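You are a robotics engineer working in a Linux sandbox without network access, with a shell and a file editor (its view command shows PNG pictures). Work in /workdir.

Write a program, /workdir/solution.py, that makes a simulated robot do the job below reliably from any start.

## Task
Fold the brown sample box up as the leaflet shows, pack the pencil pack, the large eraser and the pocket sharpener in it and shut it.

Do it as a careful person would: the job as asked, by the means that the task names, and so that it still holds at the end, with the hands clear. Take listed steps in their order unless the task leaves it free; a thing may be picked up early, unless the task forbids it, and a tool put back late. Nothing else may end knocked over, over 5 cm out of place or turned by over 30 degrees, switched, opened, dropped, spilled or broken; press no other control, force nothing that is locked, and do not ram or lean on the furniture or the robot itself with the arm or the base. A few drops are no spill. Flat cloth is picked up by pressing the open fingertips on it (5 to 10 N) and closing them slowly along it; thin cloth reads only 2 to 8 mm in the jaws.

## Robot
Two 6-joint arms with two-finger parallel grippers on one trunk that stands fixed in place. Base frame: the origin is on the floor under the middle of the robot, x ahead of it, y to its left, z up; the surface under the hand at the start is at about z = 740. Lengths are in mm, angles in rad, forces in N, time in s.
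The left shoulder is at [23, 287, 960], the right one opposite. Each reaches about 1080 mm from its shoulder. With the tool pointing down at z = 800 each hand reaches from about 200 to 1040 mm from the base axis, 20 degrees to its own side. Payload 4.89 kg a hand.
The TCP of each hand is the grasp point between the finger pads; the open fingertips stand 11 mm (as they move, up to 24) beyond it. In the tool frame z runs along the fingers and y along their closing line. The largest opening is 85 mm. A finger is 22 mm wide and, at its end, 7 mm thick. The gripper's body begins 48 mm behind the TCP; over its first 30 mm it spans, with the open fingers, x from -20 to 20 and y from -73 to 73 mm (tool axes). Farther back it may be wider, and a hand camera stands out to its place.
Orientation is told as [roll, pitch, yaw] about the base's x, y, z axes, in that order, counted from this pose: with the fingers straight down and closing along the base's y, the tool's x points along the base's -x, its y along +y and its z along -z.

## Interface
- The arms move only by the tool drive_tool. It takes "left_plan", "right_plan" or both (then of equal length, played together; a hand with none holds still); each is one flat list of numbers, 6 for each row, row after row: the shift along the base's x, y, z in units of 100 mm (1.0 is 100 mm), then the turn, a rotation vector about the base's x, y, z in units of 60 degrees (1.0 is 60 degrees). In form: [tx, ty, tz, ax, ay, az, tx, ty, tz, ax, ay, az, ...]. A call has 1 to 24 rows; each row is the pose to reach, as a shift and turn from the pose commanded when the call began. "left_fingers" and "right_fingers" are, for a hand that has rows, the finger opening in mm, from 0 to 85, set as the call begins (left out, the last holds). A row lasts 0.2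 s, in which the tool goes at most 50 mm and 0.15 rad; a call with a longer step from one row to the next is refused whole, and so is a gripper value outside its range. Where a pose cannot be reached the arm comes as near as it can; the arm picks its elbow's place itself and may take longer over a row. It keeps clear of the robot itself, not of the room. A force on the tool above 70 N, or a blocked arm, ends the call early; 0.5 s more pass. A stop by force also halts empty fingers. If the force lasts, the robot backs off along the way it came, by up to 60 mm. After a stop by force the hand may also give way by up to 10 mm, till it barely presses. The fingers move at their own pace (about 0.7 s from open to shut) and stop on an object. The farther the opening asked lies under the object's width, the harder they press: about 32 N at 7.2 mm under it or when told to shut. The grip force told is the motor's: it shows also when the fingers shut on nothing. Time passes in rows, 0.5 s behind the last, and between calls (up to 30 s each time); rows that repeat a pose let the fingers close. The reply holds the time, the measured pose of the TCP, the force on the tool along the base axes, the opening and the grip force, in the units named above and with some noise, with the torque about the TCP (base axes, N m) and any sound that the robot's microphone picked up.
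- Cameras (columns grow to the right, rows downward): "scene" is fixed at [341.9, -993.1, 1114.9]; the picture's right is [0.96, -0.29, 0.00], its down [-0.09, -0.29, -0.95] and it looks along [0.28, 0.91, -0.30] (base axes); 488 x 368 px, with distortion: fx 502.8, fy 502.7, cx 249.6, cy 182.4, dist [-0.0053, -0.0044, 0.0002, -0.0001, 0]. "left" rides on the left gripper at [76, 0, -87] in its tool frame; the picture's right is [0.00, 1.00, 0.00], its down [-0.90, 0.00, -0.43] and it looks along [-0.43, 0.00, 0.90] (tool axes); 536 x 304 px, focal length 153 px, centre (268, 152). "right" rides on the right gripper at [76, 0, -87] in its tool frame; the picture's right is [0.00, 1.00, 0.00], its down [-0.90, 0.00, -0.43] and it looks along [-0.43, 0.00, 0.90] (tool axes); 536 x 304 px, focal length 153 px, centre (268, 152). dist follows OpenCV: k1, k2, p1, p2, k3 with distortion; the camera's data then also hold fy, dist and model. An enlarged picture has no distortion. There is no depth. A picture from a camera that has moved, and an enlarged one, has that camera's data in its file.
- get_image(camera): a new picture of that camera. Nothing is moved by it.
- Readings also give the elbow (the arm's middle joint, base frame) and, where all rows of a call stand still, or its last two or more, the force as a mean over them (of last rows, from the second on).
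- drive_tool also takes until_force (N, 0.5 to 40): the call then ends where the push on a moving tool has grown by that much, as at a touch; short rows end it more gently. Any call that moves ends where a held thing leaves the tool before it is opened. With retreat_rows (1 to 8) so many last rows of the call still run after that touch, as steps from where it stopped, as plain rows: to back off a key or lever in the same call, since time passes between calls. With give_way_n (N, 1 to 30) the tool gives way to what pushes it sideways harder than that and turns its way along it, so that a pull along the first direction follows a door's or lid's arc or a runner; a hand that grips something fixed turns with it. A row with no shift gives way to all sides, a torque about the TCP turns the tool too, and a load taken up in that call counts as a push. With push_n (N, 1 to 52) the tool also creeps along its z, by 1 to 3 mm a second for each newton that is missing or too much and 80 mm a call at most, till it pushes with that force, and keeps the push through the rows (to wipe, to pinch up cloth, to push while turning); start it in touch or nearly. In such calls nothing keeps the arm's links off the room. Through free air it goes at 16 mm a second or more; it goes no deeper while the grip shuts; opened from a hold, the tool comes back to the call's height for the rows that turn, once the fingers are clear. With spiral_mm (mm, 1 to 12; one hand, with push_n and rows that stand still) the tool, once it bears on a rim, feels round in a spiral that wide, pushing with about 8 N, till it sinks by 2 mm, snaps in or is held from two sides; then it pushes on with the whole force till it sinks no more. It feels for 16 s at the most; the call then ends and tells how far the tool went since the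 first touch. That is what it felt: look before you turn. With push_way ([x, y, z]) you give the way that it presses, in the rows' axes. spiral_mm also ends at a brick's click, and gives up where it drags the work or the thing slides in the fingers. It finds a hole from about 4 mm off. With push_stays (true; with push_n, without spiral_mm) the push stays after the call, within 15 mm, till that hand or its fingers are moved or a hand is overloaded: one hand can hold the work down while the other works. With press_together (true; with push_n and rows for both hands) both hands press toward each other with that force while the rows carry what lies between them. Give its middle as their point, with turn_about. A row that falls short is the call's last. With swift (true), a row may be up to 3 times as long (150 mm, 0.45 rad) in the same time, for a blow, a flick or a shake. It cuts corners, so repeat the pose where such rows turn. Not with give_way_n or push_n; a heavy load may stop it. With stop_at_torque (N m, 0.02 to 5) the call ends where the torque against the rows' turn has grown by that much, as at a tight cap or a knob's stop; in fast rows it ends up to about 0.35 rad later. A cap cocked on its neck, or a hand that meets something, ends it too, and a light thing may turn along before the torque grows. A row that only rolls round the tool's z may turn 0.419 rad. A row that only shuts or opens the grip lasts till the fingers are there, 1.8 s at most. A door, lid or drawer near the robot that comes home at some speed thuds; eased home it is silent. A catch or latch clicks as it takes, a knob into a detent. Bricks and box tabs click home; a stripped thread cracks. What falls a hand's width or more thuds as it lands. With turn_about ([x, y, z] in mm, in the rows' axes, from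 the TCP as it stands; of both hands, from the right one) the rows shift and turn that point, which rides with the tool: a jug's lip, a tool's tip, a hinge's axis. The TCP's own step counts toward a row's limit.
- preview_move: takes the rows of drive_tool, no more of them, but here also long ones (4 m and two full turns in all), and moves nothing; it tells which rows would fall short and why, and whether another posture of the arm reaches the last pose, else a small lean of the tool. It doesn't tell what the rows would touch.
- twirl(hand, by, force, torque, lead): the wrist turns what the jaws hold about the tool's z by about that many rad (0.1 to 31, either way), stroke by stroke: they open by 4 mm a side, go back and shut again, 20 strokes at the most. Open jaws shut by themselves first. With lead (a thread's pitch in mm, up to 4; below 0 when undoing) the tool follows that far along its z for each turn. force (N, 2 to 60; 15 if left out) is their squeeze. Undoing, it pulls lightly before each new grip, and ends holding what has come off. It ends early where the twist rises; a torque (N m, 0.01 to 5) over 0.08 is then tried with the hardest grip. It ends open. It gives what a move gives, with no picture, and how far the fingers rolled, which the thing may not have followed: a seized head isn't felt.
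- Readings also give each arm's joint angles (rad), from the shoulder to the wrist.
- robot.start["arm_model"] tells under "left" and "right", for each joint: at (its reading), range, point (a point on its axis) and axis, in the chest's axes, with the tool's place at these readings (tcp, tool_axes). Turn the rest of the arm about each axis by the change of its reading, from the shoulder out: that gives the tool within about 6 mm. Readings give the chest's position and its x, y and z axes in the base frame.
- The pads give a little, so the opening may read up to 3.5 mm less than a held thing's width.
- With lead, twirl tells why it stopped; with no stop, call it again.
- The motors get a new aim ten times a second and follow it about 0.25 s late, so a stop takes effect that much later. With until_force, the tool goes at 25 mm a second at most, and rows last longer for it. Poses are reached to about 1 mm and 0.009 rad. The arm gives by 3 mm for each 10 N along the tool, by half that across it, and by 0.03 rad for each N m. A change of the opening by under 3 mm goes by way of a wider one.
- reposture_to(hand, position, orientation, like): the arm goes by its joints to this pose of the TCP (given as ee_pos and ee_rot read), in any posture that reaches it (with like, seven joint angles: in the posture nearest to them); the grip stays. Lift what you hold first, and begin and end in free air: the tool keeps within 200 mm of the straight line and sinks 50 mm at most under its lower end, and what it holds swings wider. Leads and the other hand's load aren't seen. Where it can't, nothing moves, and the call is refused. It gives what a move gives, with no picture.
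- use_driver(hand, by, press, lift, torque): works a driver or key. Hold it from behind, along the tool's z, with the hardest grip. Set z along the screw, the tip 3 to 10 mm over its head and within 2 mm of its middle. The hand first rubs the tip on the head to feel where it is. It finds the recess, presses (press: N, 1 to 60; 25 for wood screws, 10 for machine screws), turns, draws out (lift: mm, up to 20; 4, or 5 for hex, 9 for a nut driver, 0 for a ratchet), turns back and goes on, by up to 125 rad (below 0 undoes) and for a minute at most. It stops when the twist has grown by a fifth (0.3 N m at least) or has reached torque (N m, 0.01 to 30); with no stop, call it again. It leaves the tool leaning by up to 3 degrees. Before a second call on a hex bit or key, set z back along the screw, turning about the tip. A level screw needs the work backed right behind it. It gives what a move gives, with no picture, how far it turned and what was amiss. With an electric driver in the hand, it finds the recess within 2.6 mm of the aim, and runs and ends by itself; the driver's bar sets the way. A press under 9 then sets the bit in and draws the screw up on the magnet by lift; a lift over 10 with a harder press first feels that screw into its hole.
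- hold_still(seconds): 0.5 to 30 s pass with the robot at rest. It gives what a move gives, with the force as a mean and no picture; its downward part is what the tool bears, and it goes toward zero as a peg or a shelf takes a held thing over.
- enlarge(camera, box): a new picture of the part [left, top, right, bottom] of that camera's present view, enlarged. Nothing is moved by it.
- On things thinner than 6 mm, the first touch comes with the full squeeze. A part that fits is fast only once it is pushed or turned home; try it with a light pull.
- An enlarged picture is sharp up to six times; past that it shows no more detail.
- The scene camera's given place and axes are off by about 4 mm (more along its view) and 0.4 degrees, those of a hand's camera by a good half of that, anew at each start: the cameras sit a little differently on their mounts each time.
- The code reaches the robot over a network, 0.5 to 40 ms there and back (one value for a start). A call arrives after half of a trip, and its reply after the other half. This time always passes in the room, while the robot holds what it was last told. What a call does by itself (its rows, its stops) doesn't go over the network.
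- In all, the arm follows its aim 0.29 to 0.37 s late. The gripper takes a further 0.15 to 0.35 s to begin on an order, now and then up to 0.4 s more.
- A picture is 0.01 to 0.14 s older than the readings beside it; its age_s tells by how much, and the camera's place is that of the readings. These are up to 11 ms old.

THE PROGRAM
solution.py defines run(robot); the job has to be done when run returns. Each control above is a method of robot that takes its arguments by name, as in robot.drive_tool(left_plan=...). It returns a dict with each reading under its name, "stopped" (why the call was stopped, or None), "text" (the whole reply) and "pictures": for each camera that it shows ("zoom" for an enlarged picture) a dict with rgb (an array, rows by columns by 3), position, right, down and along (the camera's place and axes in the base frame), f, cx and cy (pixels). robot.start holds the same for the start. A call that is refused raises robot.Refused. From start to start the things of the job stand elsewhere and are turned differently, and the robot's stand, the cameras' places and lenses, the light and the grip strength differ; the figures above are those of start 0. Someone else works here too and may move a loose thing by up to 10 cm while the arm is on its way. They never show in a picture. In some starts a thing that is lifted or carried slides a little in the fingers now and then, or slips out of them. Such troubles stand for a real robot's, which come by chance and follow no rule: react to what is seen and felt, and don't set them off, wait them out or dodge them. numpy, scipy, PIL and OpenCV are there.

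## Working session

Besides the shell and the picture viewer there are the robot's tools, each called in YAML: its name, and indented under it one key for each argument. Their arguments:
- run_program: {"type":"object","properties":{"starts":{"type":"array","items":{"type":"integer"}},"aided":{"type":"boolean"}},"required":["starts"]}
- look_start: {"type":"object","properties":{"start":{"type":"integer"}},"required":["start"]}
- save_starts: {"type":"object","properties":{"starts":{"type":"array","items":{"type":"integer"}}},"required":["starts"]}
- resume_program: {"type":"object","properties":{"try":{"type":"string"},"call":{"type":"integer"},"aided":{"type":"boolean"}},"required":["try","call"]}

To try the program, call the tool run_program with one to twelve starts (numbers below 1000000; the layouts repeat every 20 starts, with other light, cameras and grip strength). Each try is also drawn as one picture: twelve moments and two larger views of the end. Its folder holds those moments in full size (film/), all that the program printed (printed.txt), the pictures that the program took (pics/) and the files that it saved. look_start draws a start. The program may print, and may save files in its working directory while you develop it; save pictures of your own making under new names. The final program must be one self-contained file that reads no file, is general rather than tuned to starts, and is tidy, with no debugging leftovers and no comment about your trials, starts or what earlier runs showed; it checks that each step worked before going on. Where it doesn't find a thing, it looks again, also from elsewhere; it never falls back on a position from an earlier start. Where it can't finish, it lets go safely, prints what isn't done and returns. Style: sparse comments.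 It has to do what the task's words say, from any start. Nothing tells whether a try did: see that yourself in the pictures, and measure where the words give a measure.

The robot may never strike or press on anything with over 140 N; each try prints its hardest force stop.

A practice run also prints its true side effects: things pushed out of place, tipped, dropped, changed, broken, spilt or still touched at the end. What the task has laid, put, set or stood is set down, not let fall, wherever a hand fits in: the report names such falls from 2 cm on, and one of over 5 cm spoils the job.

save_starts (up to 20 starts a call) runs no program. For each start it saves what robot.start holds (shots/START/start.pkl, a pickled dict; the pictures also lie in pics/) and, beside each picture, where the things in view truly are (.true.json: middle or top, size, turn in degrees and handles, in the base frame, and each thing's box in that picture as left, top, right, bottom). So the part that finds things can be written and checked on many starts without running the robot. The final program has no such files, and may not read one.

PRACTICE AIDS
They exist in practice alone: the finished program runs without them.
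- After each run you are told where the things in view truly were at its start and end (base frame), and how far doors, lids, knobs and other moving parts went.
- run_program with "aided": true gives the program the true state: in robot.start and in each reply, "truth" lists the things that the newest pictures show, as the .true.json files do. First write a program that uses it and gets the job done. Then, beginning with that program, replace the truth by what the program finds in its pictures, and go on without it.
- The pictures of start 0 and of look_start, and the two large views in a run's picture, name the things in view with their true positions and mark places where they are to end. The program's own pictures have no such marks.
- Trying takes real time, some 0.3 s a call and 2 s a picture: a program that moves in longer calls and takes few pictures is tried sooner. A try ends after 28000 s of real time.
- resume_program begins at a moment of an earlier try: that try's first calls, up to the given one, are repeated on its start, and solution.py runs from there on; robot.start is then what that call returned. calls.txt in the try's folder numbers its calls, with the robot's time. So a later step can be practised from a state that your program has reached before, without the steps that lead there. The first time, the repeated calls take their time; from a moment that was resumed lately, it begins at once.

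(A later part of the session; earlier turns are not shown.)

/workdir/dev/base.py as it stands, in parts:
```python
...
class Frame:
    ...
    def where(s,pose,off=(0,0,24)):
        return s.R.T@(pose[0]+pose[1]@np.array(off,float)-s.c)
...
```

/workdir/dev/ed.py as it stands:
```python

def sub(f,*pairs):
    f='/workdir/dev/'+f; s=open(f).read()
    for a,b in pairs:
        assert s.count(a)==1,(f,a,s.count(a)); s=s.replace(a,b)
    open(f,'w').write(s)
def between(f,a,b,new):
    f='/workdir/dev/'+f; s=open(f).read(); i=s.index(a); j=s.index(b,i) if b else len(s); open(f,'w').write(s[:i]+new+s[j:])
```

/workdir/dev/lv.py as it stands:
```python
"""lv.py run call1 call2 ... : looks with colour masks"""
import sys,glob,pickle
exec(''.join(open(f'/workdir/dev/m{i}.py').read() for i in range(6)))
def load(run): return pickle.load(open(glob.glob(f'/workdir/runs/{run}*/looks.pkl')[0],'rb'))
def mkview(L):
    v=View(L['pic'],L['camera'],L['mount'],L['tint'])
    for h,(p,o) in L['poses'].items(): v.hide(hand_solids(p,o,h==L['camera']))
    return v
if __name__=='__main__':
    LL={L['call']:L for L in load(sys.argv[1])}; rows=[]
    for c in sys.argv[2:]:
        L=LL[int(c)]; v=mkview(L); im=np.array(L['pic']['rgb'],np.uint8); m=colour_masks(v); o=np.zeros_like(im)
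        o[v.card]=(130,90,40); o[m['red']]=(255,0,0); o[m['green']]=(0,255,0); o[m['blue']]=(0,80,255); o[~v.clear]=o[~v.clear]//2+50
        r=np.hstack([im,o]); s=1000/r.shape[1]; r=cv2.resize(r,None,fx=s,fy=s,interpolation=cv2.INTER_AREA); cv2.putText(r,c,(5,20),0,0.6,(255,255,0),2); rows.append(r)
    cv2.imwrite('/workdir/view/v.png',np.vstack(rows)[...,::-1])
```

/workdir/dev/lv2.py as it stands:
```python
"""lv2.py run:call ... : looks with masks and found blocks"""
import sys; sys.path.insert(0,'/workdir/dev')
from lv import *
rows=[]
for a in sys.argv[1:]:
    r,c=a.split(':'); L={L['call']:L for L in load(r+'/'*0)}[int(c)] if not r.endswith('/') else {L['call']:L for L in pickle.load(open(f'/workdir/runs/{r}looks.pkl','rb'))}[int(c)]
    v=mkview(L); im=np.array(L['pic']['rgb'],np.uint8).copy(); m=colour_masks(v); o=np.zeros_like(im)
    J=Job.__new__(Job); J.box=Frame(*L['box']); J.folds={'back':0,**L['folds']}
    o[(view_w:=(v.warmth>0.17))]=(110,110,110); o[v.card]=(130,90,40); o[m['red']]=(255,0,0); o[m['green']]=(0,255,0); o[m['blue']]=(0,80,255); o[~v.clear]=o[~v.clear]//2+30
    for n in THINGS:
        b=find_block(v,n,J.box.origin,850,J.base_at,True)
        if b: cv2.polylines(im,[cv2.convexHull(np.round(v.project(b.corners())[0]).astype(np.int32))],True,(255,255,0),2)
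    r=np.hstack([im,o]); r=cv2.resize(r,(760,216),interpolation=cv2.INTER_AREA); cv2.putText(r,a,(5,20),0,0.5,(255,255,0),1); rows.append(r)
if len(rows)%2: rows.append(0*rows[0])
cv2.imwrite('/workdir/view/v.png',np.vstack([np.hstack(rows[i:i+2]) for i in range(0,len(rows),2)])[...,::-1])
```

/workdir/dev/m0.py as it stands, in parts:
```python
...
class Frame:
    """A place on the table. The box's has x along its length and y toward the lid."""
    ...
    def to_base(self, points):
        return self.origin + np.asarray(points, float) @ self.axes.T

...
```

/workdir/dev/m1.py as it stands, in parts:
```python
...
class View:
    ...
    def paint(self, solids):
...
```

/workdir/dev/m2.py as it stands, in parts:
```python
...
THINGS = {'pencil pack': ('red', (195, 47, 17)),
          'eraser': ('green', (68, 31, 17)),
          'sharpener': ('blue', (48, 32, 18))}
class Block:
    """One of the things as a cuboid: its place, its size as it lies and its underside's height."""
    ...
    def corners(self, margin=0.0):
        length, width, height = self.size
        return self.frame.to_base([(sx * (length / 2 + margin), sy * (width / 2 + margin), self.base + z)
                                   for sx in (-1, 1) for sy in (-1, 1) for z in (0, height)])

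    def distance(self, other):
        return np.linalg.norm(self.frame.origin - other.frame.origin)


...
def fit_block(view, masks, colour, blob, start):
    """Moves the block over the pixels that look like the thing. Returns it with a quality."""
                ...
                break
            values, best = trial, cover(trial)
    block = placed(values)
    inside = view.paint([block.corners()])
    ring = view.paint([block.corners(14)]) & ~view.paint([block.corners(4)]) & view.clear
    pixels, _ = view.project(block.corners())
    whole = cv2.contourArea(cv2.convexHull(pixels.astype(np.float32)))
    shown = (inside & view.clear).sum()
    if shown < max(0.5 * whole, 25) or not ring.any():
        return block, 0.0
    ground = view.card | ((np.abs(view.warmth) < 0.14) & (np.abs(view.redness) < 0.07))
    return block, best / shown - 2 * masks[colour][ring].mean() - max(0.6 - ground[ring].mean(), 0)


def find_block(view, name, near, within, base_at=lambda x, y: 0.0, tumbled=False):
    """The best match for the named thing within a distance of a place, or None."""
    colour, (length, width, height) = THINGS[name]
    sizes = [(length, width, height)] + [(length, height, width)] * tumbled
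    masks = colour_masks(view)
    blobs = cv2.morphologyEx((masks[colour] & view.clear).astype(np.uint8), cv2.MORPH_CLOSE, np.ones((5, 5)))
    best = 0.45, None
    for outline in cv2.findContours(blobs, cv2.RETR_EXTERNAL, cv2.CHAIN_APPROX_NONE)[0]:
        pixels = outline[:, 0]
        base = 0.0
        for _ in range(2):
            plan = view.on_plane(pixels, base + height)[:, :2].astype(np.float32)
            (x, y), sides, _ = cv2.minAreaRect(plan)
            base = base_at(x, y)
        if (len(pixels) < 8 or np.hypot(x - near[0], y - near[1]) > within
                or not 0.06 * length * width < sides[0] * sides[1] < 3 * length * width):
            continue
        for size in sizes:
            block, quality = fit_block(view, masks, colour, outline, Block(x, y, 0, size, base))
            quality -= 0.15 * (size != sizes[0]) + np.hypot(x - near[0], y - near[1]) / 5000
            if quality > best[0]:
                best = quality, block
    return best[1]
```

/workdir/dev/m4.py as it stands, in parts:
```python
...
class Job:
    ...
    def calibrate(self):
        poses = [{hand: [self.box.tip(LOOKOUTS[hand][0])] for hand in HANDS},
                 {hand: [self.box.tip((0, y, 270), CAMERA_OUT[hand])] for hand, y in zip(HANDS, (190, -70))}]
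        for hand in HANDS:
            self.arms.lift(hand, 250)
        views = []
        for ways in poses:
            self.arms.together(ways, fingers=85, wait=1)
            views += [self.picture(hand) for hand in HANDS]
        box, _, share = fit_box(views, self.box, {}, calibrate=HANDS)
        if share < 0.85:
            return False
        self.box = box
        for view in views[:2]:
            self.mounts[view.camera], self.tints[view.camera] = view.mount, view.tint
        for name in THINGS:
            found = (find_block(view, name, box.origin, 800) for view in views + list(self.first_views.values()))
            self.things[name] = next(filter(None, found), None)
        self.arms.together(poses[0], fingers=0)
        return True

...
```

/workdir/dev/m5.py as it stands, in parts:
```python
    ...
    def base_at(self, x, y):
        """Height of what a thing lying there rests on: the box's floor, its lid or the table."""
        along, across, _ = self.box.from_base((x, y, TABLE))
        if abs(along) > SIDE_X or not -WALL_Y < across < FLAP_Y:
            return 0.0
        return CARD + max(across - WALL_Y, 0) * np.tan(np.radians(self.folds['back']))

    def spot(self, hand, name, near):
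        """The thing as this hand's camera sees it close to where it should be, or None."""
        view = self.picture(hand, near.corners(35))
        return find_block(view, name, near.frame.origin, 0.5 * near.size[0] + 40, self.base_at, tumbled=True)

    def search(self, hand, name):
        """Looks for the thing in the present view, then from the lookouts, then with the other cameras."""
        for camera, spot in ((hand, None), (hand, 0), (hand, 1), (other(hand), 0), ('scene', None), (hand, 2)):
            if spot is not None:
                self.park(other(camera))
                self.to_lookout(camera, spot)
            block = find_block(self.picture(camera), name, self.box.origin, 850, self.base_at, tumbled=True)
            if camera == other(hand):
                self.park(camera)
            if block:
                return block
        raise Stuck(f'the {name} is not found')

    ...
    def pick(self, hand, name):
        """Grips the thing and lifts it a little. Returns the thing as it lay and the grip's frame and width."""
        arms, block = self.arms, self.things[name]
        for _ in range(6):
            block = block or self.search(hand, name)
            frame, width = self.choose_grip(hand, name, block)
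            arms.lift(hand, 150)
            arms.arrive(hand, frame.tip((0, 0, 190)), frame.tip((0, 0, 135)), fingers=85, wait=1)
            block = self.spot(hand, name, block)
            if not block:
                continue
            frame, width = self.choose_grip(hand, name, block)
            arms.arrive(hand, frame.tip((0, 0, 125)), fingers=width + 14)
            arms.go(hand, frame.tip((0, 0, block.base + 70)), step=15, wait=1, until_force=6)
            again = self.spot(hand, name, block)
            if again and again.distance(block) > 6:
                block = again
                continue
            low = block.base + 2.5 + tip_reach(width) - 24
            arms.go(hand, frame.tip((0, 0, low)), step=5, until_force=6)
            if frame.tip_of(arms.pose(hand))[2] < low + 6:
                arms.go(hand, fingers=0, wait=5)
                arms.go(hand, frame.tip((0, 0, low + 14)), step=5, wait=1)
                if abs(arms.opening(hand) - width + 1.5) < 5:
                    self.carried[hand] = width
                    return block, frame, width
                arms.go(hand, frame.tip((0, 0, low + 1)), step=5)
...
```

View /workdir/view/v.png

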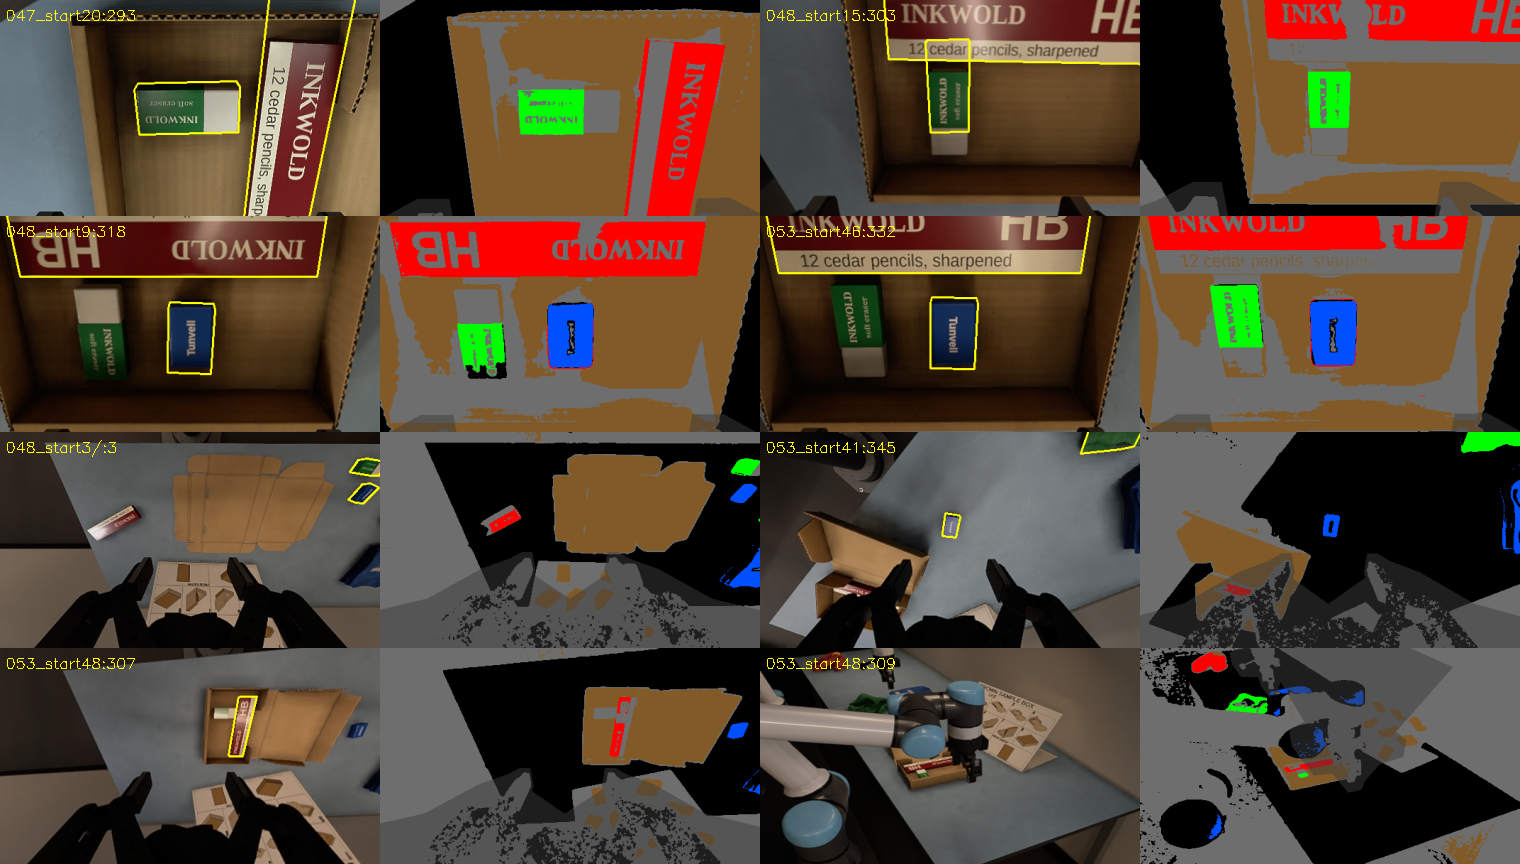

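```bash
cd /workdir; cat > dev/t10.py <<'E'
import sys; sys.path.insert(0,'/workdir/dev')
from lv import *
for f in sorted(glob.glob('/workdir/runs/04[78]*/looks.pkl')+glob.glob('/workdir/runs/053*/looks.pkl')):
    for L in pickle.load(open(f,'rb')):
        if L['tint'] is None or not L['truth'] or not L['where'].startswith('spot'): continue
        t=[t for t in L['truth'] if t['name'].endswith('eraser')]
        if not t or not 750<t[0]['centre'][2]<753: continue
        t=t[0]; v=mkview(L); F=Frame(*t['centre'][:2],t['yaw']); tb=Block(*t['centre'][:2],t['yaw'],THINGS['eraser'][1],2.8)
        top=lambda x: v.paint([F.to_base([(x+a,b,19.8) for a in (-7,7) for b in (-11,11)])])
        ring=v.paint([tb.corners(25)])&~v.paint([tb.corners(4)])&v.clear&(v.warmth>0.52)
        if top(22).sum()<50 or top(-22).sum()<50: continue
        print(f[14:25],L['call'],'ends w',np.median(v.warmth[top(22)]).round(2),np.median(v.warmth[top(-22)]).round(2),'r',np.median(v.redness[top(22)]).round(2),np.median(v.redness[top(-22)]).round(2),'ring',np.percentile(v.warmth[ring],[5,25,50,90]).round(2))
E
python3 dev/t10.py | head -30
```

```text
047_start20 293 ends w 0.25 0.34 r -0.14 0.18 ring [0.82 0.97 1.16 1.56]
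047_start20 316 ends w -0.06 0.35 r -1.19 0.19 ring [0.92 1.05 1.2  1.6 ]
047_start24 312 ends w -0.07 0.34 r -0.98 0.17 ring [0.78 0.89 1.12 1.74]
047_start24 334 ends w -0.02 0.34 r -0.92 0.17 ring [0.99 1.13 1.23 1.77]
047_start27 301 ends w 0.07 0.33 r -0.72 0.17 ring [0.73 0.91 1.09 1.63]
047_start27 324 ends w -0.05 0.36 r -1.22 0.18 ring [1.04 1.31 1.4  1.93]
048_start15 303 ends w 0.09 0.4 r -0.66 0.2 ring [0.92 1.1  1.26 1.62]
048_start15 323 ends w -0.11 0.41 r -1.16 0.2 ring [0.94 1.2  1.35 1.65]
048_start2/ 300 ends w 0.03 0.32 r -0.97 0.16 ring [0.82 0.94 1.05 1.8 ]
048_start2/ 320 ends w 0.07 0.36 r -1.11 0.18 ring [0.82 1.09 1.29 1.79]
048_start3/ 306 ends w 0.13 0.32 r -0.78 0.16 ring [0.83 1.03 1.19 1.73]
048_start3/ 325 ends w -0.02 0.33 r -1.26 0.17 ring [1.09 1.27 1.37 1.93]
048_start9/ 298 ends w 0.24 0.33 r -0.95 0.17 ring [0.63 1.06 1.29 1.79]
048_start9/ 318 ends w 0.22 0.34 r -0.94 0.18 ring [1.01 1.33 1.52 1.94]
053_start41 304 ends w -0.06 0.34 r -0.81 0.17 ring [0.8  0.87 0.98 1.71]
053_start43 299 ends w 0.09 0.34 r -0.8 0.17 ring [0.84 0.96 1.06 1.7 ]
053_start43 318 ends w 0.01 0.34 r -1.18 0.18 ring [0.98 1.15 1.22 1.82]
053_start46 313 ends w -0.08 0.42 r -1.13 0.21 ring [0.85 1.13 1.31 1.62]
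053_start46 332 ends w -0.15 0.5 r -1.25 0.23 ring [0.72 1.17 1.37 1.7 ]
053_start48 289 ends w 0.22 0.34 r -0.56 0.18 ring [0.61 0.94 1.28 1.73]
```

```bash
cd /workdir/dev; python3 - <<'E'
from ed import sub, between
between('m2.py',"def fit_block","    def placed",'''def fit_block(view, masks, colour, blob, start):
    """Moves the block over the pixels that look like the thing. Returns it with a quality."""
    light = view.light / np.median(view.light[view.paint([start.corners(50)])])
    brown = view.warmth > 0.56
    table = (np.abs(view.warmth) < 0.15) & (np.abs(view.redness) < 0.08) & (light < 1.5)
    # Print and glare leave holes in the colour.
    holes = cv2.fillConvexPoly(np.zeros(view.shape, np.uint8), cv2.convexHull(blob), 1) > 0
    score = np.where(~brown & (holes | ~table), 0.6, -1.0)
    score[~holes & (light < 0.4)] = 0.0
    for name, mask in masks.items():
        score[mask] = 1.0 if name == colour else -1.0
    score *= view.clear

''')
between('m2.py',"    if shown < max","\n\ndef find_block",'''    if shown < max(0.5 * whole, 25) or not ring.any() or pixels.min() < 1 or (pixels + 2 > view.shape[::-1]).any():
        return block, 0.0
    return block, best / shown - 2 * masks[colour][ring].mean() - max(0.6 - (table | brown)[ring].mean(), 0)
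''')
E
cd ..; python3 dev/t7.py 047 048 053 | grep -v "start48 3[2-5]" | cut -c1-400
```

```text
[(('era', 'hid'), 271), (('era', 'miss'), 27), (('era', 'off'), 5), (('era', 'ok'), 81), (('era', 'ok2'), 42), (('pen', 'hid'), 287), (('pen', 'miss'), 27), (('pen', 'ok'), 97), (('pen', 'ok2'), 15), (('sha', 'hid'), 267), (('sha', 'miss'), 17), (('sha', 'ok'), 139), (('sha', 'ok2'), 3)]
047_start20 293 spot:9 pencil pack miss 0.77
047_start24 5 calibr eraser miss 1.05
047_start24 6 calibr pencil pack miss 0.78
047_start24 14 look:6 eraser miss 0.99
047_start24 30 look:6 eraser miss 0.9
047_start24 166 look:6 eraser miss 0.82
047_start24 272 spot:9 pencil pack miss 0.88
047_start24 291 look:6 eraser miss 0.97
047_start24 312 spot:9 pencil pack miss 0.8
047_start26 3 calibr eraser miss 0.99
047_start26 6 calibr pencil pack miss 0.99
047_start26 199 look:6 sharpener miss 0.77
047_start27 162 look:6 eraser miss 0.79
047_start27 280 look:6 eraser miss 0.92
047_start27 283 spot:9 sharpener miss 0.87
047_start27 301 spot:9 pencil pack miss 0.93
047_start27 324 spot:9 pencil pack miss 0.78
048_start15 2 calibr pencil pack miss 0.85
048_start15 3 calibr sharpener miss 1.08
048_start15 195 look:6 pencil pack miss 0.91
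048_start15 198 look:6 pencil pack miss 0.94
048_start15 198 look:6 eraser miss 1.06
048_start15 303 spot:9 eraser off 20.0 0 True 1.03
048_start15 323 spot:9 eraser off 19.8 -2 True 1.02
048_start2/ 3 calibr pencil pack miss 1.05
048_start2/ 70 look:6 eraser miss 1.03
048_start2/ 79 look:6 eraser miss 1.04
048_start2/ 88 look:6 eraser miss 0.99
048_start2/ 165 look:6 eraser miss 0.96
048_start2/ 263 look:6 eraser miss 0.85
048_start2/ 300 spot:9 pencil pack miss 0.83
048_start3/ 2 calibr pencil pack miss 0.85
048_start3/ 3 calibr eraser miss 0.88
048_start3/ 3 calibr sharpener miss 1.07
048_start3/ 306 spot:9 pencil pack miss 0.84
048_start9/ 2 calibr pencil pack miss 0.8
048_start9/ 298 spot:9 pencil pack miss 0.83
053_start41 266 look:6 sharpener miss 1.05
053_start41 304 spot:9 pencil pack miss 0.9
053_start41 304 spot:9 eraser off 15.5 -1 True 1.02
```

```bash
cd /workdir; sed -i 's/o\[(view_w:=(v.warmth>0.17))\]=(110,110,110); o\[v.card\]=(130,90,40)/o[(np.abs(v.warmth)>0.15)|(np.abs(v.redness)>0.08)]=(170,170,170); o[v.warmth>0.56]=(130,90,40)/' dev/lv2.py; python3 dev/lv2.py 047_start24:272 048_start15:303 047_start27:283 053_start41:266 048_start2/:70 048_start2/:3 047_start24:5 053_start41:304
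```

```text
(no output)
```

View /workdir/view/v.png

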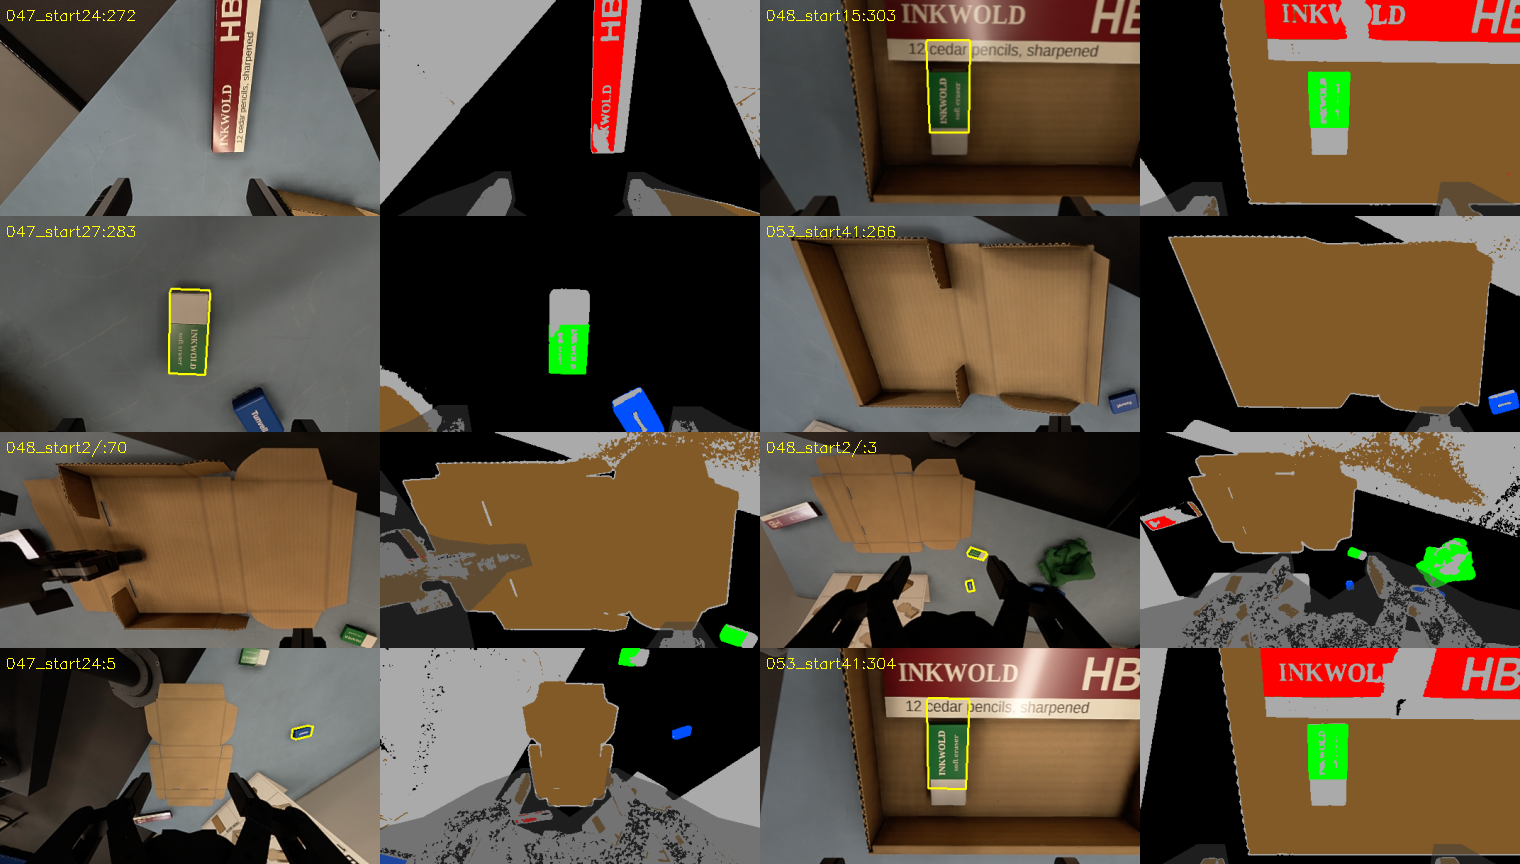

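```bash
cd /workdir/dev; python3 - <<'E'
from ed import sub, between
between('m2.py',"    # Print and glare leave","    def placed",'''    # Print, glare and white parts have no colour: they count where they lie in or on the blob.
    hull = cv2.fillConvexPoly(np.zeros(view.shape, np.uint8), cv2.convexHull(blob), 1) > 0
    parts = cv2.connectedComponents((hull | ~(brown | table | (light < 0.4))).astype(np.uint8))[1]
    score = np.where((parts == np.median(parts[hull])) & ~brown, 0.6, np.where(light < 0.4, -0.3, -1.0))
    for name, mask in masks.items():
        score[mask] = 1.0 if name == colour else -1.0
    score *= view.clear

''')
sub('m2.py',(" or not ring.any() or pixels.min() < 1 or (pixels + 2 > view.shape[::-1]).any():"," or not ring.any():"),
("def find_block(view, name, near, within, base_at=lambda x, y: 0.0, tumbled=False):\n    \"\"\"The best match for the named thing within a distance of a place, or None.\"\"\"",
 "def find_block(view, name, near, within, base_at):\n    \"\"\"The best match for the named thing, flat or on its side, within a distance of a place, or None.\"\"\""),
("    sizes = [(length, width, height)] + [(length, height, width)] * tumbled\n",""),
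("""        if (len(pixels) < 8 or np.hypot(x - near[0], y - near[1]) > within
                or not 0.06 * length * width < sides[0] * sides[1] < 3 * length * width):
            continue
        for size in sizes:
""","""        away = np.hypot(x - near[0], y - near[1])
        cut_off = pixels.min() < 1 or (pixels + 2 > view.shape[::-1]).any()
        if (len(pixels) < 8 or away > within or (cut_off and away > 150)
                or not 0.06 * length * width < sides[0] * sides[1] < 3 * length * width):
            continue
        for size, doubt in (((length, width, height), 0), ((length, height, width), 0.15)):
"""),
("            quality -= 0.15 * (size != sizes[0]) + np.hypot(x - near[0], y - near[1]) / 5000\n","            quality -= doubt + away / 5000\n"))
sub('m4.py',("find_block(view, name, box.origin, 800) for view in views + list(self.first_views.values()))","find_block(view, name, box.origin, 800, self.base_at)\n                     for view in views + list(self.first_views.values()))"))
sub('m5.py',("np.radians(self.folds['back'])","np.radians(self.folds.get('back', 0))"),
("+ 40, self.base_at, tumbled=True)","+ 90, self.base_at)"),("850, self.base_at, tumbled=True)","850, self.base_at)"),
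("        for _ in range(6):\n            block = block or self.search","        for attempt in range(6):\n            block = block or self.search"),
("""            if again and again.distance(block) > 6:
                block = again
                continue
""","""            if again.distance(block) > 6 if again else attempt < 2:
                block = again or block
                continue
"""))
E
sed -i 's/,J.base_at,True)/,J.base_at)/' t7.py lv2.py
sed -i "s/b=find_block(v,n,J.box.origin,850,J.base_at)\$/b=find_block(v,n,t[0]['centre'] if t and L['where'][:4]=='spot' else J.box.origin,190 if t and L['where'][:4]=='spot' else 850,J.base_at)/" t7.py
cd ..; python3 dev/t7.py 047 048 053 | grep -v -E "start48 3[2-5]|look:" | cut -c1-400; grep -h -A1 "pick:" runs/053_start4[36]/log.txt | grep -B1 block | cut -c1-130 | head -40
```

```text
[(('era', 'hid'), 271), (('era', 'miss'), 24), (('era', 'ok'), 91), (('era', 'ok2'), 40), (('pen', 'hid'), 276), (('pen', 'miss'), 16), (('pen', 'ok'), 120), (('pen', 'ok2'), 14), (('sha', 'hid'), 267), (('sha', 'miss'), 10), (('sha', 'ok'), 146), (('sha', 'ok2'), 3)]
047_start20 293 spot:9 pencil pack miss 0.77
047_start24 5 calibr eraser miss 1.05
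047_start24 6 calibr pencil pack miss 0.78
047_start26 3 calibr eraser miss 0.99
047_start26 6 calibr pencil pack miss 0.99
048_start15 2 calibr pencil pack miss 0.85
048_start15 3 calibr sharpener miss 1.08
048_start3/ 2 calibr pencil pack miss 0.85
048_start3/ 3 calibr eraser miss 0.88
048_start9/ 2 calibr pencil pack miss 0.8
053_start41 319 search sharpener miss 0.78
053_start43 2 calibr pencil pack miss 0.84
053_start43 3 calibr eraser miss 0.89
053_start46 3 calibr eraser miss 1.04
053_start46 6 calibr pencil pack miss 0.93
053_start48 301 search pencil pack miss 1.06
053_start48 304 search pencil pack miss 0.92
053_start48 307 search eraser miss 1.08
053_start48 309 search eraser miss 0.9
053_start48 309 search sharpener miss 1.18
#265 t493 arrive:529<pick:1042  R(48.4,-402.0,134.4)F(1,-0,0) B-0.6,+0.0,-0.3 
   block pencil pack right ('46.5,-395.4', 116, (195, 47, 17), 0) err 1.2,0.9,8.0 0
--
#268 t498 pick:1048<carry:1079  R(46.8,-395.2,69.7)F(1,0,1)w60.8 B-0.6,+0.0,-0.3 
   block pencil pack right ('46.8,-395.7', 116, (195, 47, 17), 0) err 1.5,1.0,8.0 0
--
#284 t532 arrive:529<pick:1042  L(-145.7,387.1,135.8)F(0,-0,-1) B-0.7,-0.7,-0.4 
   block eraser left ('-146.9,387.7', 82, (68, 31, 17), 0) err -0.2,-1.3,8.0 0
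--
#287 t537 pick:1048<carry:1079  L(-147.1,388.4,70.3)F(0,0,0)w45.3 B-0.7,-0.7,-0.4 
   block eraser left ('-146.8,387.6', 82, (68, 31, 17), 0) err -0.0,-1.1,8.0 -0
--
#303 t572 arrive:529<pick:1042  L(-78.7,420.5,135.3)F(0,-0,-0) B-0.5,-0.4,-0.2 
   block sharpener left ('-79.6,421.0', 160, (48, 32, 18), 0) err -1.0,-0.7,9.0 1
--
#306 t577 pick:1048<carry:1079  L(-79.3,420.7,70.2)F(0,0,0)w46.0 B-0.5,-0.4,-0.2 
   block sharpener left ('-79.8,420.8', 160, (48, 32, 18), 0) err -1.1,-1.0,9.0 1
--
#278 t489 arrive:529<pick:1042  R(187.4,-238.3,135.5)F(1,1,1) B+0.1,-1.1,+0.5 
   block pencil pack right ('188.1,-239.7', 8, (195, 47, 17), 0) err -0.3,-1.1,8.0 0
--
#281 t493 pick:1048<carry:1079  R(187.6,-240.1,70.0)F(1,-0,-0)w60.9 B+0.1,-1.1,+0.5 
   block pencil pack right ('188.7,-239.7', 8, (195, 47, 17), 0) err -0.8,-0.9,8.0 0
--
#297 t526 arrive:529<pick:1042  L(-170.8,347.6,135.3)F(1,-1,0) B-0.3,+0.5,+0.3 
   block eraser left ('-172.6,345.9', 76, (68, 31, 17), 0) err -0.6,-0.6,8.0 -0
--
#300 t530 pick:1048<carry:1079  L(-172.9,346.3,69.6)F(-1,-0,-1)w45.2 B-0.3,+0.5,+0.3 
   block eraser left ('-172.5,346.0', 76, (68, 31, 17), 0) err -0.7,-0.4,8.0 0
--
#317 t564 arrive:529<pick:1042  L(81.4,426.2,132.5)F(1,-0,-0) B-0.0,-0.6,+0.5 
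   block sharpener left ('80.3,425.1', 152, (48, 32, 18), 0) err -0.5,-0.0,9.0 -0
--
#320 t569 pick:1048<carry:1079  L(80.4,424.3,69.9)F(1,0,0)w46.1 B-0.0,-0.6,+0.5 
   block sharpener left ('79.7,424.9', 151, (48, 32, 18), 0) err -1.0,-0.5,9.0 0
```

```bash
cd /workdir; dev/B
```

```text
(no output)
```

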